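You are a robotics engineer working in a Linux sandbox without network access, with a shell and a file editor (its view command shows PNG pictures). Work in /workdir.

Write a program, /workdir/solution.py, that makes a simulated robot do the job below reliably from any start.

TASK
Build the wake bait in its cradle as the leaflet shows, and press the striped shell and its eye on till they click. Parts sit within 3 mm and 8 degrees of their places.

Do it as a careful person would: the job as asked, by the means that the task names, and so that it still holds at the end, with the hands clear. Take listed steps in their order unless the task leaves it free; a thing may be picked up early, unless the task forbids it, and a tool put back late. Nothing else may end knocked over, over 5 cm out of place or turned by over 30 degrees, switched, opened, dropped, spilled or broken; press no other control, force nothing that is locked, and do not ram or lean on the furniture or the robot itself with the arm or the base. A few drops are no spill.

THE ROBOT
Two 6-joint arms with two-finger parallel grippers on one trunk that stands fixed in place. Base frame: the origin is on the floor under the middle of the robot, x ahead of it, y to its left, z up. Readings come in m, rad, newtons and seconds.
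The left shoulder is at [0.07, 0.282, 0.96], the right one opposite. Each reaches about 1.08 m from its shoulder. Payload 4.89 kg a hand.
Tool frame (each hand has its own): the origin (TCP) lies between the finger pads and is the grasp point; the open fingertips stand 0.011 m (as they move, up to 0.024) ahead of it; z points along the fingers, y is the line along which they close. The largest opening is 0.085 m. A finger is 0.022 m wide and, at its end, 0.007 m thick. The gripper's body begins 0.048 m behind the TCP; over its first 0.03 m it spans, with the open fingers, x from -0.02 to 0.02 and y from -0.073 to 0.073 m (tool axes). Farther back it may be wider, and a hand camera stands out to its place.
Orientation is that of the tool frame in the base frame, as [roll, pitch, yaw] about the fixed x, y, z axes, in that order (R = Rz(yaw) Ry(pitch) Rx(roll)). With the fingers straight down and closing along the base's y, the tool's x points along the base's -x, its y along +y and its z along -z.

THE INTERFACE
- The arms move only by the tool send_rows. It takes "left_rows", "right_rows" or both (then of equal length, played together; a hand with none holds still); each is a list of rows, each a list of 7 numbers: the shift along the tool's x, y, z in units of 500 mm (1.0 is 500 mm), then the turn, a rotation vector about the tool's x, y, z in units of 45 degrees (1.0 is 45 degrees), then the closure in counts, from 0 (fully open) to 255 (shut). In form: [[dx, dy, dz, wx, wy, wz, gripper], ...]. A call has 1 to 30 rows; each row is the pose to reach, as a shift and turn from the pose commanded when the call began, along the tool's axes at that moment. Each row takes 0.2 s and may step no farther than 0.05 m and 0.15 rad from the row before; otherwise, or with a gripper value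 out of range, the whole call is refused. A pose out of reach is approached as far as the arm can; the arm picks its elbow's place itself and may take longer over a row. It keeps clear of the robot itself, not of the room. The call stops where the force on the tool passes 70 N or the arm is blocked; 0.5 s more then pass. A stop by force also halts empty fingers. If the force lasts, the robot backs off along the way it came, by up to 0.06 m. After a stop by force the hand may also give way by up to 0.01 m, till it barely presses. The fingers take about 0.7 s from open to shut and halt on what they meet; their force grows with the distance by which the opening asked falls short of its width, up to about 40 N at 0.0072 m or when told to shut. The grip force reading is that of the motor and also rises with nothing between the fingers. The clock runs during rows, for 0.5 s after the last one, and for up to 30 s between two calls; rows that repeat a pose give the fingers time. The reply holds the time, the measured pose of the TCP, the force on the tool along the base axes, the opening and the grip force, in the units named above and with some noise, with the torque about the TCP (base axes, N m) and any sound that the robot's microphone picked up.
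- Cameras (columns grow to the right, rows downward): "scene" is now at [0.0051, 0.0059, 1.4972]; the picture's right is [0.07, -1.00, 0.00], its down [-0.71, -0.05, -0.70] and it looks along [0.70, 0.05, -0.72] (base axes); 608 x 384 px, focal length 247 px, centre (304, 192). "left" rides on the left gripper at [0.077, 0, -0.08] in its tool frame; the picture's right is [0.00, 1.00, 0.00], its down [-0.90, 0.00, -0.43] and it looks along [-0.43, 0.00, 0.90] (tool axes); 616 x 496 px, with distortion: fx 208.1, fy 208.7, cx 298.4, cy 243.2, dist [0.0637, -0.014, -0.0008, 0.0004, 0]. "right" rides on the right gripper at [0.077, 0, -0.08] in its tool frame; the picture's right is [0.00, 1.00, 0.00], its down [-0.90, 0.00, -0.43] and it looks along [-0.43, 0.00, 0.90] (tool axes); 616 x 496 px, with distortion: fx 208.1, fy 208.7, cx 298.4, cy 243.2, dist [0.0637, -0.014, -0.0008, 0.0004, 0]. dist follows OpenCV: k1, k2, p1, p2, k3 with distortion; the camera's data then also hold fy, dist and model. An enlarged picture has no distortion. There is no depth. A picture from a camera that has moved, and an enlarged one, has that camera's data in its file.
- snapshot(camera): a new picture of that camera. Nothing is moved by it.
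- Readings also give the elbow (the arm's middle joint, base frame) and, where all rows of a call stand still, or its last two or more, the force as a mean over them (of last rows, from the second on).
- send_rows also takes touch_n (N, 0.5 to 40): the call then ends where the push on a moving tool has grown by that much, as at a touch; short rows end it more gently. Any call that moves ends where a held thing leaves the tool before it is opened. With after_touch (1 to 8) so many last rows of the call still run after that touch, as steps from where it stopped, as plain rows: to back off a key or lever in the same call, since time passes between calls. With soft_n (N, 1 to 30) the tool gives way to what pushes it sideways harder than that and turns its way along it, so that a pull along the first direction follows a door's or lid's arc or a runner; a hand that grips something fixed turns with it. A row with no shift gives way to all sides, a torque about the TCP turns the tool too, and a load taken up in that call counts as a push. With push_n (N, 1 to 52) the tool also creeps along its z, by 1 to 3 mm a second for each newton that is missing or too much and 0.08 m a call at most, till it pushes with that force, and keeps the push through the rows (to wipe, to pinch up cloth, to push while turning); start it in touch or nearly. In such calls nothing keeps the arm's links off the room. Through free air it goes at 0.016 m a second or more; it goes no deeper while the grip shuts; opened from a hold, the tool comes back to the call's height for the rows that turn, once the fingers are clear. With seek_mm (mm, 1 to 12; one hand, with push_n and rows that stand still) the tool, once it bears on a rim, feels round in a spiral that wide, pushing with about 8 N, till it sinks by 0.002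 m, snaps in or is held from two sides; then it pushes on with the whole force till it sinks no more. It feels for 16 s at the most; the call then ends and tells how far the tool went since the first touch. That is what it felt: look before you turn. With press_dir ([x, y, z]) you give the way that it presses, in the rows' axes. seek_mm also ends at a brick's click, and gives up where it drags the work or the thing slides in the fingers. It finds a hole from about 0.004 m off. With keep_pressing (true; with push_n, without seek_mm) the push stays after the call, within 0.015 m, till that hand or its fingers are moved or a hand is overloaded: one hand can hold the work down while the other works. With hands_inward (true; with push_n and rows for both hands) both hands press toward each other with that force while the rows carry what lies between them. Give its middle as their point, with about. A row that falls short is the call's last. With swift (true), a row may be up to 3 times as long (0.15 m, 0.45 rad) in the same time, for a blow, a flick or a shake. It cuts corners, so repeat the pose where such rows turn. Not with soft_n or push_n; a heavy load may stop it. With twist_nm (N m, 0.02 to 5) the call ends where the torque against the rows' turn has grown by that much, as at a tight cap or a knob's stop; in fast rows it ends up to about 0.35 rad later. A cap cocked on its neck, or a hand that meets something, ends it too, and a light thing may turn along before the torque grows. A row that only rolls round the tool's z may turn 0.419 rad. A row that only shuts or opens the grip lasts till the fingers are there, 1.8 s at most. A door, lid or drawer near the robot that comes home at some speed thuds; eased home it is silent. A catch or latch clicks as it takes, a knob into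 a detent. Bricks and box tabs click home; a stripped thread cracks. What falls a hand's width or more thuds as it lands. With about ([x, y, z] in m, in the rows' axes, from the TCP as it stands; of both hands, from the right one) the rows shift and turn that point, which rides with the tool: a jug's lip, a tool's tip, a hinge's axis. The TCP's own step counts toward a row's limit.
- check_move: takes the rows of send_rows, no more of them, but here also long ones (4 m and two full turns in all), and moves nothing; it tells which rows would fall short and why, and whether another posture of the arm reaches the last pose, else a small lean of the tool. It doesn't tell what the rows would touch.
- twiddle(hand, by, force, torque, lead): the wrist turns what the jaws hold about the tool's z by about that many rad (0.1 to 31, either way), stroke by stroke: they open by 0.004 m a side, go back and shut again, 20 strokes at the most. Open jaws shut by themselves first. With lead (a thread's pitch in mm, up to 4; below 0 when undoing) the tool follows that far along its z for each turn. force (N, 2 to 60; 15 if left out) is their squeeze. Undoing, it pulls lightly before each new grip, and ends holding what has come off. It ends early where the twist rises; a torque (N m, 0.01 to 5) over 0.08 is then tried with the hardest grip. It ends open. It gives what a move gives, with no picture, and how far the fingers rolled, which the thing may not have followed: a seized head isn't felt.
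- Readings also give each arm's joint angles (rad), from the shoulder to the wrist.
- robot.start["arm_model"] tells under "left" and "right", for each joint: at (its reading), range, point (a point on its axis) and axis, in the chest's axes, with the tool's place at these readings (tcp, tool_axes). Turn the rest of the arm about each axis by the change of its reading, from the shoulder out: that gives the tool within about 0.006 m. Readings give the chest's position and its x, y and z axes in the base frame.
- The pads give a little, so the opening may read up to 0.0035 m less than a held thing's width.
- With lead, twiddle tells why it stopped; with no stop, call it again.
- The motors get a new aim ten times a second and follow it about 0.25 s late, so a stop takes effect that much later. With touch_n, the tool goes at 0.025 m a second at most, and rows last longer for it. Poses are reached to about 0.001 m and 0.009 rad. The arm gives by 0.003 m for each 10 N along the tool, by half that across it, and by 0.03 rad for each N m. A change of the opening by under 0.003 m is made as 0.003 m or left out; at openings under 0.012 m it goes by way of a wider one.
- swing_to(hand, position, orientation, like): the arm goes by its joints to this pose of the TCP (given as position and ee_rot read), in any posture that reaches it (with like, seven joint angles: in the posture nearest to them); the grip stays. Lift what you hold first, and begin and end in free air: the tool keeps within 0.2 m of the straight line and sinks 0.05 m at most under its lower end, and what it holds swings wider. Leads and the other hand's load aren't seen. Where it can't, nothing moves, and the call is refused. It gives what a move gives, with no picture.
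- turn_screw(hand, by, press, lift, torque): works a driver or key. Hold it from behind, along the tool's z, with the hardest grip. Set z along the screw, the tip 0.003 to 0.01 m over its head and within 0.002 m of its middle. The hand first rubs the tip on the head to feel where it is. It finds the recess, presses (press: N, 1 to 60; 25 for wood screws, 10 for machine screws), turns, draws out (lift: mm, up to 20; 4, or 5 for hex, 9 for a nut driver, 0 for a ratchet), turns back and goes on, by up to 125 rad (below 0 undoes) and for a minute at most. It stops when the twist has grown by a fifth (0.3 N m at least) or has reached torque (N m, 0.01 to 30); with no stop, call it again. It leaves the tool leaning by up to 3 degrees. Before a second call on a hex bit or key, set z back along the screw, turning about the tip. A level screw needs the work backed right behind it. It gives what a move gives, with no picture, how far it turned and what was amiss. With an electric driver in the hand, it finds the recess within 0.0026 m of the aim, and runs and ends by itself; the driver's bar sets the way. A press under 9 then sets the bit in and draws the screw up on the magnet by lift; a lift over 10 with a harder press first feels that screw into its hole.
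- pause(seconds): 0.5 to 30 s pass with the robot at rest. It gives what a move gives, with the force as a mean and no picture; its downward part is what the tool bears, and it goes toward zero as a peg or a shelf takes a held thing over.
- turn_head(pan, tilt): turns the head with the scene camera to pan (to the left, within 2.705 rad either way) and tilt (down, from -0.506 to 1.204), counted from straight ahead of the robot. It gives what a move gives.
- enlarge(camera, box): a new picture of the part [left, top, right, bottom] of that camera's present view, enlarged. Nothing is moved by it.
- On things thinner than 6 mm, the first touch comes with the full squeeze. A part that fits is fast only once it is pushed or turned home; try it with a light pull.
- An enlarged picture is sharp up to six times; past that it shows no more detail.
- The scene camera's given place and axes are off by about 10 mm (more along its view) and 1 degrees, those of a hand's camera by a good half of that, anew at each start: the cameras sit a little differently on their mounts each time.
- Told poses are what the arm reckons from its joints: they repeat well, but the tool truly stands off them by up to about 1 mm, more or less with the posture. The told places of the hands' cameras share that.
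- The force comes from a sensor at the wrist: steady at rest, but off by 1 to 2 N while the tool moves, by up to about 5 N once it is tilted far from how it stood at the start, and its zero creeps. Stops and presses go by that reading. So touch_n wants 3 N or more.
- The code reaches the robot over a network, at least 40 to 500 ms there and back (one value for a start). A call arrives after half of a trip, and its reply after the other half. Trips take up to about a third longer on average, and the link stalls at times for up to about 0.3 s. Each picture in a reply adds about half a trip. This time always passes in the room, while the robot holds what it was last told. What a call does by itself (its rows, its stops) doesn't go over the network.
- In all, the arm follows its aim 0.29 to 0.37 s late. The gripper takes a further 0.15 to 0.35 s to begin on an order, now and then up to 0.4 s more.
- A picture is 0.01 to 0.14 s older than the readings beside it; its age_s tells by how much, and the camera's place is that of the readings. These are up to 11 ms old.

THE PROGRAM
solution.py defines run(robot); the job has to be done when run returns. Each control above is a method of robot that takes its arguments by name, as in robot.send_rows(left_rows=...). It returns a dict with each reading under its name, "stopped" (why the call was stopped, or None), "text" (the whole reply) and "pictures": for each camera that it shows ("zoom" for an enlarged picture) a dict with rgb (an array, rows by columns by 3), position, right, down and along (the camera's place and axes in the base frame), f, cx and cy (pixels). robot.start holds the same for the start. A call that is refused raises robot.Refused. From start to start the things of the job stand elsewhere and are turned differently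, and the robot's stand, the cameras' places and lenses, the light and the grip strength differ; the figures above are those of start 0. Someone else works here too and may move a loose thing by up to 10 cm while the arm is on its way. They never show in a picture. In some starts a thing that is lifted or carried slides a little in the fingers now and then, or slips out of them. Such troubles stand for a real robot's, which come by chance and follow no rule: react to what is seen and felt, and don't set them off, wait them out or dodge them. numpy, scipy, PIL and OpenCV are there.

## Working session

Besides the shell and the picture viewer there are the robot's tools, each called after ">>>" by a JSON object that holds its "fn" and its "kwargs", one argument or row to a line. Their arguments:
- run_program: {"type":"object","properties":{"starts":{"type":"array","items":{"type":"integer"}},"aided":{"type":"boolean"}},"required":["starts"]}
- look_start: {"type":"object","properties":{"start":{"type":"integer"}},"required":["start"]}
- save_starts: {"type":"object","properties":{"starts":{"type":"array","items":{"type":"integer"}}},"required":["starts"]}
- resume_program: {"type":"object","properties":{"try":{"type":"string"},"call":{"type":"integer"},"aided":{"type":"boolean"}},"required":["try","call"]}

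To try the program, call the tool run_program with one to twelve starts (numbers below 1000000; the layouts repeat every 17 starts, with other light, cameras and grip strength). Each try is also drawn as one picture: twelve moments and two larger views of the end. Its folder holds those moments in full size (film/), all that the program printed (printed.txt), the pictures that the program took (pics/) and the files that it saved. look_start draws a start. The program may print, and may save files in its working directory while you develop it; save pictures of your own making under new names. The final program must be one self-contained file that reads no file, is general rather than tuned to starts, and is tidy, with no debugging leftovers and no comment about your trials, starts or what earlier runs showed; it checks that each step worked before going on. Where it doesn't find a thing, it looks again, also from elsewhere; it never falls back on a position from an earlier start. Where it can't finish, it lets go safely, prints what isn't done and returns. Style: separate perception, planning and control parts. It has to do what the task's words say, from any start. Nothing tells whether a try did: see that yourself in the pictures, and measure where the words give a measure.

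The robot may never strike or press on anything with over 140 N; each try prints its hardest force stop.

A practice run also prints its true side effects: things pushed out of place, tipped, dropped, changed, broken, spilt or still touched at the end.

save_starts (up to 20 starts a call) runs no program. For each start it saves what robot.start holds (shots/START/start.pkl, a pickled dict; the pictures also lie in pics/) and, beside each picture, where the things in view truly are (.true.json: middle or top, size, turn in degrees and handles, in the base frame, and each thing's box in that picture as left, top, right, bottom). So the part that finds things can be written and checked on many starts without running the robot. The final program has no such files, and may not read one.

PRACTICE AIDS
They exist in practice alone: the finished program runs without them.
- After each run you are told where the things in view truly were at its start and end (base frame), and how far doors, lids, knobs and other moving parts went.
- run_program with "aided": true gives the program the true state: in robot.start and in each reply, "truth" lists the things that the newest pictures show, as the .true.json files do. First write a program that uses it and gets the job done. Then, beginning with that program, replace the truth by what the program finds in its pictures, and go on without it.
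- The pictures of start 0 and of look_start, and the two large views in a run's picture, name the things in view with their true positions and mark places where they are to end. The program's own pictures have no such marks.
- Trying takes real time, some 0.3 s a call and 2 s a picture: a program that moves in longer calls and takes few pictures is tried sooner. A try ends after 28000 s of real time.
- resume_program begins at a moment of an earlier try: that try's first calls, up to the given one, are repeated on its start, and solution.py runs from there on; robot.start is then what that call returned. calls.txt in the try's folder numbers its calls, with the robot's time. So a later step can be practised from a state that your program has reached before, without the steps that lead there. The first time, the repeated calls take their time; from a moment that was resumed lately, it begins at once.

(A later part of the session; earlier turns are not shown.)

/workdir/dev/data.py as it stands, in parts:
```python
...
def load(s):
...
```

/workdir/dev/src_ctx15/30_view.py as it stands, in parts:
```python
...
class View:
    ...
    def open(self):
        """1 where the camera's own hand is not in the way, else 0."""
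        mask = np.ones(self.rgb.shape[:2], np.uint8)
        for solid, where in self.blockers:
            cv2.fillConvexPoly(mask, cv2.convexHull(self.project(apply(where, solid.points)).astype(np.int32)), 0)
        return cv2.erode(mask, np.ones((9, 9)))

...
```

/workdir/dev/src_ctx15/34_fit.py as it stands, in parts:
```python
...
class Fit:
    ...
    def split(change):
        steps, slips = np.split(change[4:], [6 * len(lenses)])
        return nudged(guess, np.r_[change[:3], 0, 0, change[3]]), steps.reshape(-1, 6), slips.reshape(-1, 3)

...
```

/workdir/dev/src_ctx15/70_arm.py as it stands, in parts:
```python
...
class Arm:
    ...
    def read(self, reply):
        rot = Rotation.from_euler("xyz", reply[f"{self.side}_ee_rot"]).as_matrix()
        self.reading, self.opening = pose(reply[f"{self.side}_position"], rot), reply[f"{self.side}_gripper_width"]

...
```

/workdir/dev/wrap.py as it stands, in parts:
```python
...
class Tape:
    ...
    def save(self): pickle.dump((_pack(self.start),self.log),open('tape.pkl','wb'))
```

View /workdir/dev/end.png

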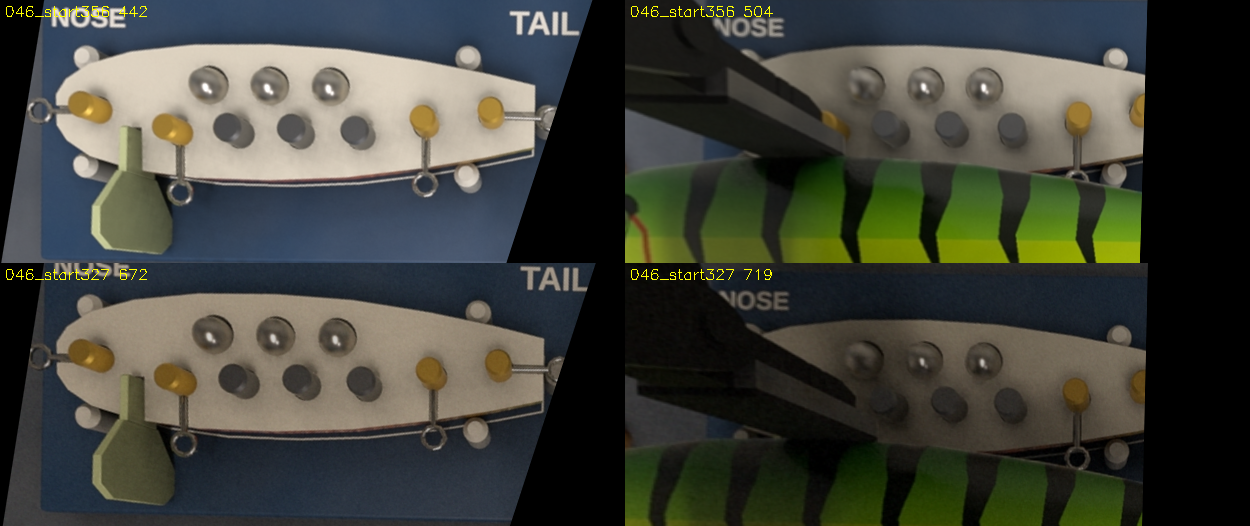

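>>> {"fn": "run_program", "kwargs": {
  "starts": [323,325,330,332,334,336],
  "aided": false
}}

```text
start 323: the program ran to its end; ended at 1282 s after 625 calls; force stops 0; side effects: none; picture: runs/047_start323/film.png
truly, at the start (base frame, m): lure cradle middle [0.71, -0.05, 0.764], turned 1.0 degrees; pocketed lure shell middle [0.891, 0.155, 0.758], turned -88.0 degrees; ballast slug middle [0.742, 0.315, 0.749], turned 104.0 degrees; rattle ball middle [0.671, 0.205, 0.767], turned -90.0 degrees; ballast slug middle [0.693, 0.329, 0.745], turned 179.0 degrees; rattle ball middle [0.721, 0.205, 0.767], turned -90.0 degrees; ballast slug middle [0.749, 0.242, 0.758], turned -22.0 degrees; rattle ball middle [0.771, 0.205, 0.767], turned -90.0 degrees; hook hanger middle [0.906, -0.192, 0.758], turned -56.0 degrees; hook hanger middle [0.97, 0.09, 0.75], turned -122.0 degrees; hook hanger middle [0.654, -0.169, 0.758], turned -46.0 degrees; diving lip middle [0.73, -0.22, 0.768], turned -90.0 degrees; striped lure shell middle [0.726, 0.094, 0.758], turned -17.0 degrees; lure eye middle [0.86, -0.222, 0.756], turned -131.0 degrees; folded teal t-shirt middle [0.782, -0.402, 0.792], turned -90.0 degrees; folded teal t-shirt middle [0.787, -0.407, 0.771], turned -89.0 degrees
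truly, at the end (base frame, m): lure cradle middle [0.71, -0.05, 0.764], turned 1.0 degrees; pocketed lure shell middle [0.711, -0.05, 0.774], turned 2.0 degrees; ballast slug middle [0.713, -0.059, 0.782], turned -134.0 degrees; rattle ball middle [0.724, -0.04, 0.782], turned -136.0 degrees; ballast slug middle [0.737, -0.058, 0.782], turned -58.0 degrees; rattle ball middle [0.7, -0.041, 0.782], turned 120.0 degrees; ballast slug middle [0.69, -0.06, 0.782], turned 112.0 degrees; rattle ball middle [0.676, -0.042, 0.782], turned 62.0 degrees; hook hanger middle [0.621, -0.054, 0.782], turned -179.0 degrees; hook hanger middle [0.666, -0.072, 0.782], turned -87.0 degrees; hook hanger middle [0.801, -0.047, 0.782], turned 1.0 degrees; hook hanger middle [0.764, -0.064, 0.782], turned -87.0 degrees; diving lip middle [0.649, -0.084, 0.782], turned 1.0 degrees; striped lure shell middle [0.711, -0.05, 0.791], turned 2.0 degrees; lure eye middle [0.647, -0.046, 0.801], turned -1.0 degrees
Setback: a part slipped out of the left hand.
The wake bait is built; the striped shell and the eye have clicked.

start 325: the program ran to its end; ended at 1003 s after 472 calls; force stops 0; side effects: none; picture: runs/047_start325/film.png
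truly, at the start (base frame, m): lure cradle middle [0.786, 0.025, 0.764], turned -90.0 degrees; pocketed lure shell middle [0.925, 0.17, 0.758], turned 63.0 degrees; ballast slug middle [0.696, 0.179, 0.758], turned -89.0 degrees; rattle ball middle [0.721, 0.205, 0.767], turned -90.0 degrees; ballast slug middle [0.751, 0.303, 0.758], turned -15.0 degrees; rattle ball middle [0.771, 0.205, 0.767], turned -90.0 degrees; ballast slug middle [0.845, 0.295, 0.758], turned 40.0 degrees; rattle ball middle [0.821, 0.205, 0.767], turned -90.0 degrees; hook hanger middle [0.856, -0.211, 0.762], turned -42.0 degrees; hook hanger middle [0.977, 0.034, 0.758], turned -13.0 degrees; hook hanger middle [0.872, -0.118, 0.758], turned 124.0 degrees; hook hanger middle [0.689, -0.028, 0.758], turned 29.0 degrees; diving lip middle [0.78, -0.22, 0.768], turned -90.0 degrees; striped lure shell middle [0.948, -0.12, 0.758], turned 83.0 degrees; lure eye middle [0.758, -0.196, 0.756], turned 110.0 degrees; folded teal t-shirt middle [0.832, -0.402, 0.792], turned -90.0 degrees
truly, at the end (base frame, m): lure cradle middle [0.786, 0.025, 0.764], turned -90.0 degrees; pocketed lure shell middle [0.786, 0.024, 0.774], turned -89.0 degrees; ballast slug middle [0.778, -0.002, 0.782], turned 12.0 degrees; rattle ball middle [0.795, 0.059, 0.783], turned 35.0 degrees; ballast slug middle [0.777, 0.046, 0.782], turned -178.0 degrees; rattle ball middle [0.796, 0.035, 0.783], turned 13.0 degrees; ballast slug middle [0.777, 0.022, 0.782], turned -120.0 degrees; rattle ball middle [0.796, 0.011, 0.783], turned -138.0 degrees; hook hanger middle [0.771, -0.028, 0.782], turned -179.0 degrees; hook hanger middle [0.784, 0.114, 0.782], turned 92.0 degrees; hook hanger middle [0.788, -0.066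, 0.782], turned -89.0 degrees; diving lip middle [0.753, 0.087, 0.782], turned -90.0 degrees; striped lure shell middle [0.786, 0.024, 0.791], turned -89.0 degrees; lure eye middle [0.792, 0.088, 0.801], turned 42.0 degrees
The wake bait is built; the striped shell and the eye have clicked.

start 330: the program ran to its end; ended at 973 s after 470 calls; force stops 0; side effects: none; picture: runs/047_start330/film.png
truly, at the start (base frame, m): lure cradle middle [0.736, 0.025, 0.764], turned -90.0 degrees; pocketed lure shell middle [0.898, 0.13, 0.758], turned 82.0 degrees; ballast slug middle [0.603, 0.297, 0.745], turned -90.0 degrees; rattle ball middle [0.671, 0.205, 0.767], turned -90.0 degrees; ballast slug middle [0.635, 0.122, 0.758], turned -96.0 degrees; rattle ball middle [0.721, 0.205, 0.767], turned -90.0 degrees; ballast slug middle [0.847, 0.311, 0.749], turned -93.0 degrees; rattle ball middle [0.771, 0.205, 0.767], turned -90.0 degrees; hook hanger middle [0.606, -0.038, 0.745], turned -75.0 degrees; hook hanger middle [0.824, -0.056, 0.758], turned -117.0 degrees; hook hanger middle [0.961, -0.149, 0.758], turned 3.0 degrees; hook hanger middle [0.843, -0.203, 0.758], turned -166.0 degrees; diving lip middle [0.73, -0.22, 0.768], turned -90.0 degrees; striped lure shell middle [0.891, -0.085, 0.758], turned -92.0 degrees; lure eye middle [0.753, -0.174, 0.756], turned -171.0 degrees; folded teal t-shirt middle [0.782, -0.402, 0.792], turned -90.0 degrees
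truly, at the end (base frame, m): lure cradle middle [0.736, 0.025, 0.764], turned -90.0 degrees; pocketed lure shell middle [0.736, 0.025, 0.774], turned -89.0 degrees; ballast slug middle [0.728, -0.001, 0.782], turned -33.0 degrees; rattle ball middle [0.745, 0.06, 0.783], turned -77.0 degrees; ballast slug middle [0.727, 0.047, 0.782], turned -6.0 degrees; rattle ball middle [0.746, 0.012, 0.783], turned -21.0 degrees; ballast slug middle [0.728, 0.023, 0.782], turned -104.0 degrees; rattle ball middle [0.746, 0.036, 0.783], turned 17.0 degrees; hook hanger middle [0.738, -0.065, 0.782], turned -88.0 degrees; hook hanger middle [0.715, 0.071, 0.782], turned -178.0 degrees; hook hanger middle [0.734, 0.115, 0.782], turned 92.0 degrees; hook hanger middle [0.721, -0.027, 0.782], turned -179.0 degrees; diving lip middle [0.703, 0.088, 0.782], turned -91.0 degrees; striped lure shell middle [0.736, 0.025, 0.791], turned -88.0 degrees; lure eye middle [0.741, 0.089, 0.801], turned 66.0 degrees
The wake bait is built; the striped shell and the eye have clicked.

start 332: the program ran to its end; ended at 1034 s after 522 calls; force stops 0; side effects: none; picture: runs/047_start332/film.png
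truly, at the start (base frame, m): lure cradle middle [0.786, 0.075, 0.764], turned -90.0 degrees; pocketed lure shell middle [0.933, 0.229, 0.758], turned -59.0 degrees; ballast slug middle [0.702, 0.03, 0.758], turned 171.0 degrees; rattle ball middle [0.721, 0.255, 0.767], turned -90.0 degrees; ballast slug middle [0.685, 0.323, 0.758], turned 154.0 degrees; rattle ball middle [0.771, 0.255, 0.767], turned -90.0 degrees; ballast slug middle [0.861, 0.368, 0.745], turned 177.0 degrees; rattle ball middle [0.821, 0.255, 0.767], turned -90.0 degrees; hook hanger middle [0.844, -0.137, 0.758], turned -69.0 degrees; hook hanger middle [0.882, 0.029, 0.758], turned 132.0 degrees; hook hanger middle [0.884, -0.047, 0.758], turned 131.0 degrees; hook hanger middle [0.685, 0.115, 0.758], turned 74.0 degrees; diving lip middle [0.78, -0.17, 0.768], turned -90.0 degrees; striped lure shell middle [0.941, -0.035, 0.758], turned -92.0 degrees; lure eye middle [0.886, -0.135, 0.756], turned 101.0 degrees; teal t-shirt middle [0.826, 0.514, 0.779], its own corners (two of the hem, then the upper outer ends) [[0.821, 0.433, 0.746], [0.803, 0.509, 0.745], [0.924, 0.53, 0.745], [0.753, 0.453, 0.747]], the middle of its top edge [0.879, 0.605, 0.746], 17% lying open
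truly, at the end (base frame, m): lure cradle middle [0.786, 0.075, 0.764], turned -90.0 degrees; pocketed lure shell middle [0.786, 0.075, 0.774], turned -89.0 degrees; ballast slug middle [0.778, 0.073, 0.782], turned 104.0 degrees; rattle ball middle [0.795, 0.109, 0.783], turned 178.0 degrees; ballast slug middle [0.777, 0.097, 0.782], turned -83.0 degrees; rattle ball middle [0.796, 0.085, 0.783], turned -53.0 degrees; ballast slug middle [0.778, 0.049, 0.782], turned 64.0 degrees; rattle ball middle [0.796, 0.062, 0.783], turned 169.0 degrees; hook hanger middle [0.765, 0.121, 0.782], turned -178.0 degrees; hook hanger middle [0.771, 0.023, 0.782], turned -179.0 degrees; hook hanger middle [0.785, 0.165, 0.782], turned 91.0 degrees; hook hanger middle [0.787, -0.015, 0.782], turned -90.0 degrees; diving lip middle [0.754, 0.138, 0.782], turned -91.0 degrees; striped lure shell middle [0.786, 0.075, 0.791], turned -89.0 degrees; lure eye middle [0.792, 0.139, 0.801], turned -35.0 degrees
The wake bait is built; the striped shell and the eye have clicked.

start 334: the program ran to its end; ended at 966 s after 511 calls; force stops 0; side effects: none; picture: runs/047_start334/film.png
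truly, at the start (base frame, m): lure cradle middle [0.736, 0.075, 0.764], turned -90.0 degrees; pocketed lure shell middle [0.891, 0.205, 0.758], turned -88.0 degrees; ballast slug middle [0.88, 0.346, 0.758], turned 169.0 degrees; rattle ball middle [0.671, 0.255, 0.767], turned -90.0 degrees; ballast slug middle [0.638, 0.309, 0.758], turned -116.0 degrees; rattle ball middle [0.721, 0.255, 0.767], turned -90.0 degrees; ballast slug middle [0.631, 0.103, 0.758], turned 113.0 degrees; rattle ball middle [0.771, 0.255, 0.767], turned -90.0 degrees; hook hanger middle [0.719, -0.117, 0.758], turned 65.0 degrees; hook hanger middle [0.965, 0.016, 0.758], turned -63.0 degrees; hook hanger middle [0.829, 0.089, 0.758], turned -90.0 degrees; hook hanger middle [0.839, -0.222, 0.745], turned -8.0 degrees; diving lip middle [0.73, -0.17, 0.768], turned -90.0 degrees; striped lure shell middle [0.891, -0.035, 0.758], turned -92.0 degrees; lure eye middle [0.702, -0.2, 0.756], turned 58.0 degrees; folded teal t-shirt middle [0.782, -0.352, 0.792], turned -90.0 degrees
truly, at the end (base frame, m): lure cradle middle [0.736, 0.075, 0.764], turned -90.0 degrees; pocketed lure shell middle [0.736, 0.076, 0.774], turned -89.0 degrees; ballast slug middle [0.728, 0.074, 0.782], turned 174.0 degrees; rattle ball middle [0.745, 0.111, 0.783], turned -21.0 degrees; ballast slug middle [0.728, 0.098, 0.782], turned 164.0 degrees; rattle ball middle [0.746, 0.087, 0.783], turned 52.0 degrees; ballast slug middle [0.728, 0.05, 0.782], turned 165.0 degrees; rattle ball middle [0.746, 0.063, 0.783], turned -125.0 degrees; hook hanger middle [0.721, 0.024, 0.782], turned -180.0 degrees; hook hanger middle [0.715, 0.122, 0.782], turned -180.0 degrees; hook hanger middle [0.734, 0.166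, 0.782], turned 91.0 degrees; hook hanger middle [0.738, -0.013, 0.782], turned -90.0 degrees; diving lip middle [0.704, 0.139, 0.782], turned -89.0 degrees; striped lure shell middle [0.736, 0.076, 0.791], turned -89.0 degrees; lure eye middle [0.741, 0.14, 0.801], turned 75.0 degrees
The wake bait is built; the striped shell and the eye have clicked.

start 336: the program ran to its end; ended at 1046 s after 529 calls; force stops 0; side effects: none; picture: runs/047_start336/film.png
truly, at the start (base frame, m): lure cradle middle [0.736, 0.025, 0.764], turned -90.0 degrees; pocketed lure shell middle [0.887, 0.206, 0.758], turned 97.0 degrees; ballast slug middle [0.632, 0.01, 0.758], turned -45.0 degrees; rattle ball middle [0.671, 0.205, 0.767], turned -90.0 degrees; ballast slug middle [0.64, 0.158, 0.758], turned -153.0 degrees; rattle ball middle [0.721, 0.205, 0.767], turned -90.0 degrees; ballast slug middle [0.827, 0.242, 0.758], turned -40.0 degrees; rattle ball middle [0.771, 0.205, 0.767], turned -90.0 degrees; hook hanger middle [0.753, -0.165, 0.758], turned -110.0 degrees; hook hanger middle [0.721, -0.152, 0.766], turned -90.0 degrees; hook hanger middle [0.816, -0.052, 0.758], turned -92.0 degrees; hook hanger middle [0.892, -0.212, 0.758], turned 95.0 degrees; diving lip middle [0.73, -0.22, 0.768], turned -90.0 degrees; striped lure shell middle [0.916, -0.062, 0.758], turned -75.0 degrees; lure eye middle [0.871, -0.28, 0.747], turned 151.0 degrees; folded teal t-shirt middle [0.782, -0.402, 0.792], turned -90.0 degrees
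truly, at the end (base frame, m): lure cradle middle [0.736, 0.025, 0.764], turned -90.0 degrees; pocketed lure shell middle [0.736, 0.025, 0.774], turned -89.0 degrees; ballast slug middle [0.728, -0.001, 0.782], turned 44.0 degrees; rattle ball middle [0.745, 0.06, 0.783], turned -122.0 degrees; ballast slug middle [0.728, 0.023, 0.782], turned 77.0 degrees; rattle ball middle [0.746, 0.036, 0.783], turned -17.0 degrees; ballast slug middle [0.727, 0.047, 0.782], turned 35.0 degrees; rattle ball middle [0.746, 0.012, 0.783], turned -14.0 degrees; hook hanger middle [0.737, -0.065, 0.782], turned -89.0 degrees; hook hanger middle [0.721, -0.027, 0.782], turned -177.0 degrees; hook hanger middle [0.735, 0.115, 0.782], turned 90.0 degrees; hook hanger middle [0.715, 0.071, 0.782], turned -178.0 degrees; diving lip middle [0.705, 0.088, 0.782], turned -90.0 degrees; striped lure shell middle [0.736, 0.025, 0.791], turned -89.0 degrees; lure eye middle [0.741, 0.089, 0.801], turned -92.0 degrees
Setback: the striped shell is not where it was.
Setback: a part slipped out of the right hand.
The wake bait is built; the striped shell and the eye have clicked.
```

```bash
cd /workdir && python3 dev/endview.py dev/end.png 047_start325,0.786,0.024,-89
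```

```text
(no output)
```

View /workdir/dev/end.png

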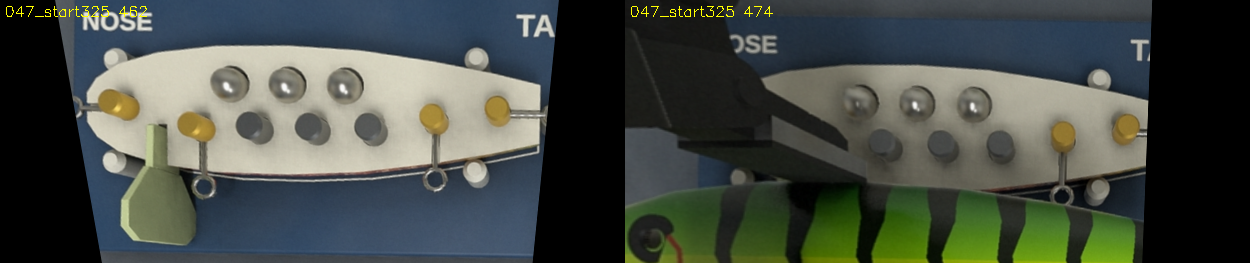

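>>> {"fn": "run_program", "kwargs": {
  "starts": [329,333,335,337,338,341],
  "aided": false
}}

```text
start 329: the program ran to its end; ended at 960 s after 481 calls; force stops 0; side effects: none; picture: runs/048_start329/film.png
truly, at the start (base frame, m): lure cradle middle [0.786, 0.025, 0.764], turned -90.0 degrees; pocketed lure shell middle [0.941, 0.155, 0.758], turned -88.0 degrees; ballast slug middle [0.993, 0.237, 0.758], turned 21.0 degrees; rattle ball middle [0.721, 0.205, 0.767], turned -90.0 degrees; ballast slug middle [0.883, 0.291, 0.758], turned -94.0 degrees; rattle ball middle [0.771, 0.205, 0.767], turned -90.0 degrees; ballast slug middle [0.707, 0.293, 0.758], turned 164.0 degrees; rattle ball middle [0.821, 0.205, 0.767], turned -90.0 degrees; hook hanger middle [0.683, -0.036, 0.758], turned 75.0 degrees; hook hanger middle [0.879, 0.006, 0.758], turned -79.0 degrees; hook hanger middle [0.8, -0.136, 0.766], turned 73.0 degrees; hook hanger middle [0.922, -0.252, 0.758], turned -29.0 degrees; diving lip middle [0.78, -0.22, 0.768], turned -90.0 degrees; striped lure shell middle [0.941, -0.085, 0.758], turned -92.0 degrees; lure eye middle [0.734, -0.245, 0.756], turned 171.0 degrees; teal t-shirt middle [0.826, 0.464, 0.779], its own corners (two of the hem, then the upper outer ends) [[0.821, 0.383, 0.746], [0.803, 0.459, 0.745], [0.924, 0.48, 0.745], [0.753, 0.403, 0.747]], the middle of its top edge [0.879, 0.555, 0.746], 17% lying open
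truly, at the end (base frame, m): lure cradle middle [0.786, 0.025, 0.764], turned -90.0 degrees; pocketed lure shell middle [0.786, 0.025, 0.774], turned -89.0 degrees; ballast slug middle [0.778, -0.002, 0.782], turned 148.0 degrees; rattle ball middle [0.795, 0.036, 0.783], turned -150.0 degrees; ballast slug middle [0.777, 0.047, 0.782], turned -84.0 degrees; rattle ball middle [0.795, 0.06, 0.783], turned 56.0 degrees; ballast slug middle [0.777, 0.023, 0.782], turned 11.0 degrees; rattle ball middle [0.796, 0.012, 0.783], turned 97.0 degrees; hook hanger middle [0.771, -0.027, 0.782], turned -180.0 degrees; hook hanger middle [0.783, 0.115, 0.782], turned 92.0 degrees; hook hanger middle [0.788, -0.065, 0.782], turned -88.0 degrees; hook hanger middle [0.764, 0.07, 0.782], turned -177.0 degrees; diving lip middle [0.754, 0.087, 0.782], turned -90.0 degrees; striped lure shell middle [0.786, 0.025, 0.791], turned -89.0 degrees; lure eye middle [0.791, 0.089, 0.801], turned -137.0 degrees
The wake bait is built; the striped shell and the eye have clicked.

start 333: the program ran to its end; ended at 1076 s after 465 calls; force stops 0; side effects: none; picture: runs/048_start333/film.png
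truly, at the start (base frame, m): lure cradle middle [0.736, 0.075, 0.764], turned -90.0 degrees; pocketed lure shell middle [0.891, 0.205, 0.758], turned -88.0 degrees; ballast slug middle [0.667, 0.216, 0.758], turned 163.0 degrees; rattle ball middle [0.671, 0.255, 0.767], turned -90.0 degrees; ballast slug middle [0.818, 0.305, 0.758], turned -3.0 degrees; rattle ball middle [0.721, 0.255, 0.767], turned -90.0 degrees; ballast slug middle [0.901, 0.322, 0.758], turned 161.0 degrees; rattle ball middle [0.771, 0.255, 0.767], turned -90.0 degrees; hook hanger middle [0.858, -0.171, 0.758], turned -89.0 degrees; hook hanger middle [0.83, 0.002, 0.758], turned -90.0 degrees; hook hanger middle [0.624, -0.077, 0.758], turned 135.0 degrees; diving lip middle [0.73, -0.17, 0.768], turned -90.0 degrees; striped lure shell middle [0.891, -0.035, 0.758], turned -92.0 degrees; lure eye middle [0.667, -0.122, 0.756], turned -139.0 degrees; teal t-shirt middle [0.776, 0.514, 0.779], its own corners (two of the hem, then the upper outer ends) [[0.771, 0.433, 0.746], [0.753, 0.509, 0.745], [0.874, 0.53, 0.745], [0.703, 0.453, 0.747]], the middle of its top edge [0.829, 0.605, 0.746], 17% lying open; shallow basket middle [0.786, 0.505, 0.78], turned 0.0 degrees
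truly, at the end (base frame, m): lure cradle middle [0.736, 0.075, 0.764], turned -90.0 degrees; pocketed lure shell middle [0.736, 0.074, 0.774], turned -89.0 degrees; ballast slug middle [0.727, 0.096, 0.782], turned 2.0 degrees; rattle ball middle [0.746, 0.06, 0.783], turned -90.0 degrees; ballast slug middle [0.727, 0.072, 0.782], turned 179.0 degrees; rattle ball middle [0.745, 0.085, 0.783], turned -107.0 degrees; ballast slug middle [0.728, 0.048, 0.782], turned -171.0 degrees; rattle ball middle [0.745, 0.108, 0.783], turned -31.0 degrees; hook hanger middle [0.721, 0.022, 0.782], turned -179.0 degrees; hook hanger middle [0.714, 0.119, 0.782], turned -178.0 degrees; hook hanger middle [0.733, 0.164, 0.782], turned 92.0 degrees; diving lip middle [0.704, 0.137, 0.782], turned -90.0 degrees; striped lure shell middle [0.736, 0.074, 0.791], turned -89.0 degrees; lure eye middle [0.741, 0.138, 0.801], turned 50.0 degrees
The wake bait is built; the striped shell and the eye have clicked.

start 335: the program ran to its end; ended at 893 s after 471 calls; force stops 0; side effects: none; picture: runs/048_start335/film.png
truly, at the start (base frame, m): lure cradle middle [0.736, 0.125, 0.764], turned -90.0 degrees; pocketed lure shell middle [0.858, 0.261, 0.758], turned -96.0 degrees; ballast slug middle [0.875, 0.412, 0.749], turned 3.0 degrees; rattle ball middle [0.671, 0.305, 0.767], turned -90.0 degrees; ballast slug middle [0.65, 0.218, 0.758], turned 33.0 degrees; rattle ball middle [0.721, 0.305, 0.767], turned -90.0 degrees; ballast slug middle [0.619, 0.39, 0.749], turned 99.0 degrees; rattle ball middle [0.771, 0.305, 0.767], turned -90.0 degrees; hook hanger middle [0.623, -0.022, 0.758], turned -146.0 degrees; hook hanger middle [0.958,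 0.057, 0.758], turned -12.0 degrees; hook hanger middle [0.947, -0.008, 0.758], turned 22.0 degrees; hook hanger middle [0.619, -0.12, 0.758], turned -149.0 degrees; diving lip middle [0.73, -0.12, 0.768], turned -90.0 degrees; striped lure shell middle [0.869, 0.045, 0.758], turned 102.0 degrees; lure eye middle [0.872, -0.147, 0.756], turned -3.0 degrees; folded teal t-shirt middle [0.782, -0.302, 0.792], turned -90.0 degrees
truly, at the end (base frame, m): lure cradle middle [0.736, 0.125, 0.764], turned -90.0 degrees; pocketed lure shell middle [0.736, 0.124, 0.774], turned -89.0 degrees; ballast slug middle [0.728, 0.098, 0.782], turned 175.0 degrees; rattle ball middle [0.745, 0.159, 0.783], turned -88.0 degrees; ballast slug middle [0.727, 0.146, 0.782], turned -37.0 degrees; rattle ball middle [0.746, 0.135, 0.783], turned 62.0 degrees; ballast slug middle [0.728, 0.122, 0.782], turned 158.0 degrees; rattle ball middle [0.746, 0.111, 0.783], turned 131.0 degrees; hook hanger middle [0.721, 0.072, 0.782], turned -179.0 degrees; hook hanger middle [0.715, 0.17, 0.782], turned -180.0 degrees; hook hanger middle [0.734, 0.214, 0.782], turned 91.0 degrees; diving lip middle [0.705, 0.187, 0.782], turned -89.0 degrees; striped lure shell middle [0.736, 0.124, 0.791], turned -89.0 degrees; lure eye middle [0.742, 0.188, 0.801], turned -160.0 degrees
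The wake bait is built; the striped shell and the eye have clicked.

start 337: the program ran to its end; ended at 3741 s after 1667 calls; force stops 0; side effects: none; picture: runs/048_start337/film.png
truly, at the start (base frame, m): lure cradle middle [0.707, 0.022, 0.764], turned 93.0 degrees; pocketed lure shell middle [0.891, 0.155, 0.758], turned -88.0 degrees; ballast slug middle [0.608, 0.269, 0.745], turned 86.0 degrees; rattle ball middle [0.671, 0.205, 0.767], turned -90.0 degrees; ballast slug middle [0.638, 0.171, 0.758], turned 8.0 degrees; rattle ball middle [0.721, 0.205, 0.767], turned -90.0 degrees; ballast slug middle [0.861, 0.313, 0.749], turned 64.0 degrees; rattle ball middle [0.771, 0.205, 0.767], turned -90.0 degrees; hook hanger middle [0.871, -0.192, 0.758], turned 23.0 degrees; hook hanger middle [0.829, 0.136, 0.758], turned 56.0 degrees; hook hanger middle [0.867, -0.077, 0.758], turned 94.0 degrees; hook hanger middle [0.833, -0.208, 0.758], turned -90.0 degrees; diving lip middle [0.73, -0.22, 0.768], turned -90.0 degrees; striped lure shell middle [0.938, -0.111, 0.758], turned -93.0 degrees; lure eye middle [0.761, -0.246, 0.756], turned 111.0 degrees; teal t-shirt middle [0.776, 0.464, 0.779], its own corners (two of the hem, then the upper outer ends) [[0.771, 0.383, 0.746], [0.753, 0.459, 0.745], [0.874, 0.48, 0.745], [0.703, 0.403, 0.747]], the middle of its top edge [0.829, 0.555, 0.746], 17% lying open
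truly, at the end (base frame, m): lure cradle middle [0.707, 0.022, 0.764], turned 93.0 degrees; pocketed lure shell middle [0.708, 0.021, 0.774], turned 93.0 degrees; ballast slug middle [-0.027, -0.231, 0.051], turned -31.0 degrees; rattle ball middle [0.671, 0.205, 0.767], turned -90.0 degrees; ballast slug middle [0.718, 0.0, 0.782], turned 142.0 degrees; rattle ball middle [0.721, 0.205, 0.767], turned -90.0 degrees; ballast slug middle [0.717, 0.024, 0.782], turned -90.0 degrees; rattle ball middle [0.771, 0.205, 0.767], turned -90.0 degrees; hook hanger middle [0.731, -0.024, 0.782], turned 2.0 degrees; hook hanger middle [0.713, -0.068, 0.782], turned -87.0 degrees; hook hanger middle [0.705, 0.112, 0.782], turned 91.0 degrees; hook hanger middle [0.722, 0.074, 0.782], turned 3.0 degrees; diving lip middle [0.73, -0.22, 0.768], turned -90.0 degrees; striped lure shell middle [0.938, -0.111, 0.758], turned -93.0 degrees; lure eye middle [0.761, -0.246, 0.756], turned 111.0 degrees
Setback: a part slipped out of the right hand.
Setback: no hand gets at the slug.
Setback: no hand gets at the slug.
Setback: the left hand closed on nothing.
Setback: no hand gets at the slug.
Setback: no hand gets at the slug.
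Setback: no hand gets at the slug.
Stopped: the rear slug failed too often.
Not done: rear slug, middle ball, front ball, rear ball, diving lip, striped shell, eye.

start 338: the program ran to its end; ended at 955 s after 492 calls; force stops 0; side effects: none; picture: runs/048_start338/film.png
truly, at the start (base frame, m): lure cradle middle [0.736, 0.048, 0.764], turned -76.0 degrees; pocketed lure shell middle [0.921, 0.131, 0.758], turned -69.0 degrees; ballast slug middle [0.799, 0.216, 0.758], turned -54.0 degrees; rattle ball middle [0.671, 0.205, 0.767], turned -90.0 degrees; ballast slug middle [0.808, 0.287, 0.758], turned -84.0 degrees; rattle ball middle [0.721, 0.205, 0.767], turned -90.0 degrees; ballast slug middle [0.828, 0.253, 0.758], turned 169.0 degrees; rattle ball middle [0.771, 0.205, 0.767], turned -90.0 degrees; hook hanger middle [0.604, -0.187, 0.745], turned 109.0 degrees; hook hanger middle [0.749, -0.112, 0.758], turned -150.0 degrees; hook hanger middle [0.943, -0.147, 0.758], turned -106.0 degrees; hook hanger middle [0.628, -0.229, 0.752], turned 10.0 degrees; diving lip middle [0.73, -0.22, 0.768], turned -90.0 degrees; striped lure shell middle [0.891, -0.085, 0.758], turned -92.0 degrees; lure eye middle [0.707, -0.188, 0.756], turned -47.0 degrees; folded teal t-shirt middle [0.782, -0.402, 0.792], turned -90.0 degrees
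truly, at the end (base frame, m): lure cradle middle [0.736, 0.048, 0.764], turned -76.0 degrees; pocketed lure shell middle [0.736, 0.047, 0.774], turned -75.0 degrees; ballast slug middle [0.722, 0.067, 0.782], turned -164.0 degrees; rattle ball middle [0.749, 0.037, 0.783], turned 26.0 degrees; ballast slug middle [0.734, 0.02, 0.782], turned 144.0 degrees; rattle ball middle [0.743, 0.06, 0.783], turned 162.0 degrees; ballast slug middle [0.728, 0.043, 0.782], turned -42.0 degrees; rattle ball middle [0.737, 0.083, 0.783], turned -139.0 degrees; hook hanger middle [0.759, -0.04, 0.782], turned -76.0 degrees; hook hanger middle [0.705, 0.087, 0.782], turned -167.0 degrees; hook hanger middle [0.713, 0.134, 0.782], turned 104.0 degrees; hook hanger middle [0.734, -0.007, 0.782], turned -165.0 degrees; diving lip middle [0.689, 0.1, 0.782], turned -75.0 degrees; striped lure shell middle [0.736, 0.047, 0.791], turned -75.0 degrees; lure eye middle [0.726, 0.111, 0.801], turned 108.0 degrees
Setback: the pocketed shell is not where it was.
The wake bait is built; the striped shell and the eye have clicked.

start 341: the program ran to its end; ended at 860 s after 455 calls; force stops 0; side effects: none; picture: runs/048_start341/film.png
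truly, at the start (base frame, m): lure cradle middle [0.736, 0.025, 0.764], turned -90.0 degrees; pocketed lure shell middle [0.891, 0.155, 0.758], turned -88.0 degrees; ballast slug middle [0.682, 0.314, 0.749], turned 82.0 degrees; rattle ball middle [0.671, 0.205, 0.767], turned -90.0 degrees; ballast slug middle [0.645, -0.021, 0.758], turned 158.0 degrees; rattle ball middle [0.721, 0.205, 0.767], turned -90.0 degrees; ballast slug middle [0.669, 0.239, 0.758], turned -146.0 degrees; rattle ball middle [0.771, 0.205, 0.767], turned -90.0 degrees; hook hanger middle [0.885, -0.222, 0.758], turned 86.0 degrees; hook hanger middle [0.819, -0.038, 0.758], turned 95.0 degrees; hook hanger middle [0.832, 0.052, 0.758], turned 130.0 degrees; hook hanger middle [0.635, -0.213, 0.758], turned 25.0 degrees; diving lip middle [0.73, -0.22, 0.768], turned -90.0 degrees; striped lure shell middle [0.891, -0.085, 0.758], turned -92.0 degrees; lure eye middle [0.778, -0.183, 0.756], turned 37.0 degrees; teal t-shirt middle [0.776, 0.464, 0.779], its own corners (two of the hem, then the upper outer ends) [[0.771, 0.383, 0.746], [0.753, 0.459, 0.745], [0.874, 0.48, 0.745], [0.703, 0.403, 0.747]], the middle of its top edge [0.829, 0.555, 0.746], 17% lying open
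truly, at the end (base frame, m): lure cradle middle [0.736, 0.025, 0.764], turned -90.0 degrees; pocketed lure shell middle [0.736, 0.025, 0.774], turned -89.0 degrees; ballast slug middle [0.727, 0.023, 0.782], turned 112.0 degrees; rattle ball middle [0.745, 0.059, 0.783], turned 94.0 degrees; ballast slug middle [0.728, -0.002, 0.782], turned -79.0 degrees; rattle ball middle [0.746, 0.011, 0.783], turned -161.0 degrees; ballast slug middle [0.727, 0.046, 0.782], turned -116.0 degrees; rattle ball middle [0.746, 0.035, 0.783], turned 155.0 degrees; hook hanger middle [0.721, -0.028, 0.782], turned -178.0 degrees; hook hanger middle [0.715, 0.07, 0.782], turned -179.0 degrees; hook hanger middle [0.734, 0.114, 0.782], turned 91.0 degrees; hook hanger middle [0.738, -0.065, 0.782], turned -88.0 degrees; diving lip middle [0.704, 0.087, 0.782], turned -90.0 degrees; striped lure shell middle [0.736, 0.025, 0.791], turned -89.0 degrees; lure eye middle [0.741, 0.089, 0.801], turned -101.0 degrees
The wake bait is built; the striped shell and the eye have clicked.
```

```bash
cd /workdir && python3 dev/endview.py dev/end.png 048_start333,0.736,0.074,-89 048_start335,0.736,0.124,-89; ls runs/048_start337 runs/048_start337/film; head -3 runs/048_start337/calls.txt; python3 - <<'E'
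import json,glob,numpy as np
fs=sorted(glob.glob('runs/048_start337/pics/*_zoom.json'),key=lambda f:int(f.split('/')[-1].split('_')[0]))
for i,f in enumerate(fs):
    c=json.load(open(f)); o=np.array(c['position']); a=np.array(c['along'])
    d=a+np.array(c['right'])*(308-c['cx'])/c['f']+np.array(c['down'])*(248-c['cy'])/c['f']; d/=np.linalg.norm(d)
    t=o+d*(0.76-o[2])/d[2]
    if 70<i<150: print(i,f.split('/')[-1][:4],o.round(2),d.round(2),t[:2].round(3),round(c['f']))
E
```

```text
runs/048_start337:
calls.txt
film
film.png
pics
printed.txt
solution.py

runs/048_start337/film:
00_0s.png
01_81s.png
02_192s.png
03_303s.png
04_585s.png
05_897s.png
06_1251s.png
07_1710s.png
08_2338s.png
09_2732s.png
10_3204s.png
11_3741s.png
1 2.1 s send_rows
2 5.3 s send_rows
3 6.8 s turn_head
71 197_ [ 0.71 -0.06  0.92] [-0.03  0.55 -0.84] [0.708 0.041] 418
72 202_ [0.85 0.2  0.88] [-0.19 -0.51 -0.84] [0.819 0.121] 1274
73 207_ [0.85 0.2  0.9 ] [-0.21 -0.57 -0.79] [0.809 0.094] 1237
74 210_ [ 0.73 -0.13  0.92] [-0.16  0.58 -0.8 ] [ 0.702 -0.015] 1225
75 213_ [ 0.73 -0.12  0.92] [-0.12  0.5  -0.86] [ 0.704 -0.022] 1237
76 214_ [ 0.73 -0.12  0.92] [-0.1   0.43 -0.9 ] [ 0.708 -0.039] 814
77 225_ [ 0.72 -0.12  0.92] [-0.09  0.43 -0.9 ] [ 0.708 -0.04 ] 1275
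78 231_ [ 0.93 -0.17  0.88] [-0.49 -0.22 -0.84] [ 0.859 -0.2  ] 1274
79 236_ [ 0.93 -0.17  0.9 ] [-0.54 -0.25 -0.8 ] [ 0.835 -0.211] 1274
80 241_ [ 0.79 -0.02  0.91] [-0.58 -0.05 -0.81] [ 0.679 -0.03 ] 1262
81 242_ [ 0.79 -0.02  0.92] [-0.5  -0.05 -0.86] [ 0.701 -0.028] 819
82 253_ [ 0.79 -0.02  0.92] [-0.49 -0.07 -0.87] [ 0.701 -0.028] 1274
83 256_ [ 0.83 -0.27  0.88] [-0.02  0.54 -0.84] [ 0.832 -0.193] 1275
84 261_ [ 0.84 -0.27  0.9 ] [-0.02  0.6  -0.8 ] [ 0.831 -0.167] 1274
85 263_ [0.78 0.07 0.92] [-0.57 -0.02 -0.82] [0.671 0.068] 1274
86 264_ [0.78 0.07 0.92] [-0.49 -0.01 -0.87] [0.693 0.071] 819
87 271_ [0.79 0.07 0.91] [-0.55 -0.02 -0.84] [0.691 0.07 ] 1275
88 275_ [ 0.86 -0.01  0.88] [ 0.05 -0.54 -0.84] [ 0.871 -0.092] 1275
89 281_ [ 0.86 -0.01  0.9 ] [ 0.05 -0.59 -0.81] [ 0.873 -0.115] 1274
90 283_ [0.71 0.18 0.91] [ 0.02 -0.59 -0.8 ] [0.709 0.061] 1274
91 284_ [0.71 0.18 0.91] [ 0.01 -0.52 -0.86] [0.708 0.082] 824
92 292_ [0.71 0.18 0.91] [ 0.01 -0.52 -0.86] [0.708 0.083] 1275
93 297_ [0.57 0.21 0.88] [ 0.49 -0.27 -0.83] [0.643 0.166] 1275
94 302_ [0.57 0.21 0.9 ] [ 0.53 -0.3  -0.8 ] [0.666 0.153] 1250
95 304_ [ 0.74 -0.07  0.92] [-0.18  0.57 -0.8 ] [0.707 0.04 ] 1250
96 305_ [ 0.74 -0.07  0.92] [-0.15  0.5  -0.85] [0.714 0.019] 814
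97 316_ [ 0.75 -0.07  0.92] [-0.18  0.49 -0.85] [0.713 0.019] 1274
98 319_ [0.87 0.23 0.88] [-0.05  0.57 -0.82] [0.864 0.311] 1274
99 324_ [0.87 0.23 0.89] [-0.06  0.65 -0.76] [0.86  0.342] 1261
100 327_ [0.68 0.09 0.92] [ 0.3  -0.57 -0.77] [ 0.738 -0.021] 1261
101 328_ [0.68 0.09 0.92] [ 0.26 -0.48 -0.84] [0.725 0.005] 819
102 338_ [0.68 0.09 0.92] [ 0.26 -0.48 -0.84] [0.726 0.004] 1275
103 343_ [0.67 0.26 0.87] [-0.48  0.02 -0.87] [0.613 0.267] 1274
104 349_ [0.67 0.27 0.88] [-0.56  0.02 -0.83] [0.59  0.268] 1170
105 354_ [0.66 0.22 0.96] [-0.14  0.01 -0.99] [0.627 0.217] 1029
106 356_ [0.56 0.3  0.94] [ 0.31 -0.42 -0.85] [0.627 0.217] 1051
107 358_ [0.56 0.13 0.93] [ 0.31  0.43 -0.85] [0.627 0.215] 1053
108 361_ [0.94 0.32 1.06] [ 0.01 -0.02 -1.  ] [0.939 0.309] 379
109 363_ [0.79 0.32 1.06] [-0.01 -0.03 -1.  ] [0.792 0.306] 363
110 365_ [0.65 0.32 1.06] [-0.01 -0.04 -1.  ] [0.649 0.305] 363
111 367_ [0.65 0.17 1.06] [-0.01 -0.04 -1.  ] [0.649 0.159] 362
112 369_ [0.79 0.17 1.06] [-0.   -0.04 -1.  ] [0.792 0.16 ] 362
113 371_ [0.94 0.17 1.06] [-0.   -0.01 -1.  ] [0.936 0.167] 387
114 373_ [0.94 0.03 1.06] [-0.01 -0.02 -1.  ] [0.935 0.023] 379
115 375_ [0.8  0.03 1.06] [-0.04 -0.02 -1.  ] [0.784 0.023] 362
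116 377_ [0.65 0.03 1.06] [-0.04 -0.01 -1.  ] [0.642 0.024] 363
117 379_ [ 0.65 -0.12  1.06] [-0.03 -0.01 -1.  ] [ 0.643 -0.121] 362
118 381_ [ 0.8  -0.12  1.06] [-0.04 -0.   -1.  ] [ 0.784 -0.118] 362
119 383_ [ 0.9  -0.09  1.05] [ 0.12 -0.08 -0.99] [ 0.934 -0.118] 392
120 389_ [ 0.94 -0.27  1.05] [-0.02 -0.03 -1.  ] [ 0.935 -0.275] 363
121 391_ [ 0.8  -0.27  1.05] [-0.02 -0.03 -1.  ] [ 0.793 -0.274] 363
122 393_ [ 0.66 -0.27  1.05] [-0.02 -0.03 -1.  ] [ 0.649 -0.274] 364
123 395_ [ 0.76 -0.22  0.98] [-0.15 -0.01 -0.99] [ 0.728 -0.222] 1052
124 397_ [ 0.67 -0.13  0.95] [ 0.3  -0.43 -0.85] [ 0.737 -0.229] 1046
125 400_ [ 0.67 -0.31  0.95] [ 0.3   0.42 -0.86] [ 0.734 -0.214] 1019
126 404_ [0.7  0.2  0.97] [-0.15 -0.01 -0.99] [0.673 0.203] 1020
127 406_ [0.61 0.29 0.94] [ 0.31 -0.41 -0.85] [0.673 0.202] 1060
128 408_ [0.61 0.12 0.94] [ 0.31  0.43 -0.85] [0.673 0.205] 1061
129 410_ [ 0.67 -0.02  0.96] [-0.14  0.   -0.99] [ 0.639 -0.018] 1027
130 412_ [0.57 0.07 0.93] [ 0.31 -0.41 -0.86] [ 0.636 -0.014] 1060
131 414_ [ 0.57 -0.1   0.93] [ 0.32  0.43 -0.85] [ 0.636 -0.017] 1045
132 416_ [0.69 0.11 0.98] [-0.14  0.   -0.99] [0.656 0.113] 1028
133 419_ [0.59 0.2  0.95] [ 0.31 -0.42 -0.85] [0.662 0.108] 1051
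134 421_ [0.59 0.03 0.95] [ 0.31  0.42 -0.85] [0.661 0.12 ] 1052
135 423_ [0.67 0.02 0.96] [-0.14  0.   -0.99] [0.638 0.021] 1028
136 425_ [0.57 0.11 0.93] [ 0.31 -0.42 -0.85] [0.637 0.022] 1051
137 427_ [ 0.57 -0.07  0.93] [ 0.31  0.42 -0.85] [0.636 0.019] 1053
138 429_ [0.76 0.21 0.96] [-0.14 -0.   -0.99] [0.729 0.206] 1036
139 431_ [0.66 0.29 0.93] [ 0.31 -0.42 -0.85] [0.726 0.209] 1052
140 433_ [0.66 0.12 0.93] [ 0.31  0.42 -0.85] [0.726 0.204] 1061
141 435_ [0.67 0.03 0.97] [-0.15  0.   -0.99] [0.64  0.034] 1028
142 438_ [0.57 0.12 0.94] [ 0.31 -0.42 -0.85] [0.641 0.034] 1051
143 440_ [ 0.58 -0.05  0.94] [ 0.31  0.42 -0.85] [0.642 0.037] 1052
144 442_ [0.67 0.   0.97] [-0.14  0.   -0.99] [0.641 0.005] 1028
145 444_ [0.58 0.09 0.94] [ 0.31 -0.41 -0.86] [0.643 0.002] 1052
146 446_ [ 0.58 -0.08  0.94] [ 0.31  0.42 -0.85] [0.643 0.006] 1053
147 448_ [0.76 0.08 0.99] [-0.15  0.01 -0.99] [0.729 0.077] 1028
148 450_ [0.67 0.16 0.96] [ 0.31 -0.42 -0.85] [0.743 0.064] 1051
149 452_ [ 0.67 -0.01  0.96] [ 0.32  0.43 -0.85] [0.743 0.091] 1053
```

View /workdir/dev/end.png

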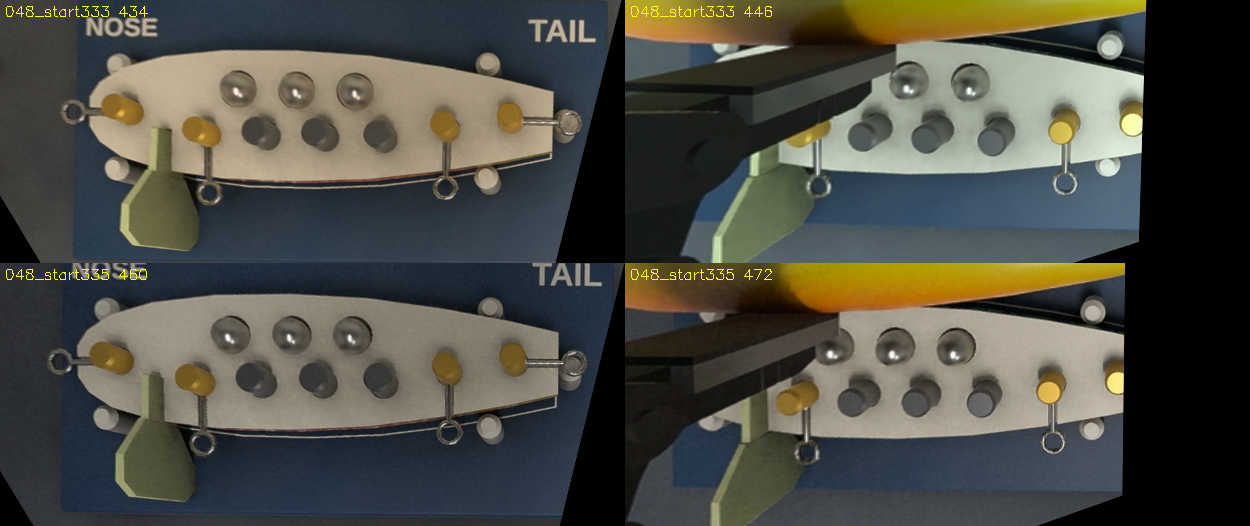

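```bash
cd /workdir && python3 - <<'E'
from PIL import Image
import numpy as np,cv2
ims=[]
for n in (343,349,354,356,358,365):
    im=np.array(Image.open(f'runs/048_start337/pics/{n}_zoom.png').convert('RGB')); im=cv2.resize(im,(480,386)); cv2.putText(im,str(n),(5,20),0,.7,(255,255,0),2); ims.append(im)
Image.fromarray(np.vstack([np.hstack(ims[:3]),np.hstack(ims[3:])])).save('dev/m.png')
E
python3 - <<'E'
L=open('/workdir/runs/048_start337/calls.txt').read().splitlines()
import glob
fs=sorted(glob.glob('/workdir/runs/048_start337/pics/*_zoom.png'),key=lambda f:int(f.split('/')[-1].split('_')[0]))
en=[i for i,l in enumerate(L) if 'enlarge' in l]
print(len(fs),len(en)); print('\n'.join(L[en[103]-2:en[105]+1]))
E
```

```text
760 760
295 681.2 s send_rows
296 685.0 s send_rows
297 685.4 s enlarge
298 687.1 s send_rows
299 690.0 s send_rows
300 691.8 s send_rows
301 694.0 s send_rows
302 694.5 s enlarge
303 699.7 s send_rows
304 705.7 s send_rows
305 709.8 s send_rows
306 712.0 s send_rows
307 712.5 s enlarge
```

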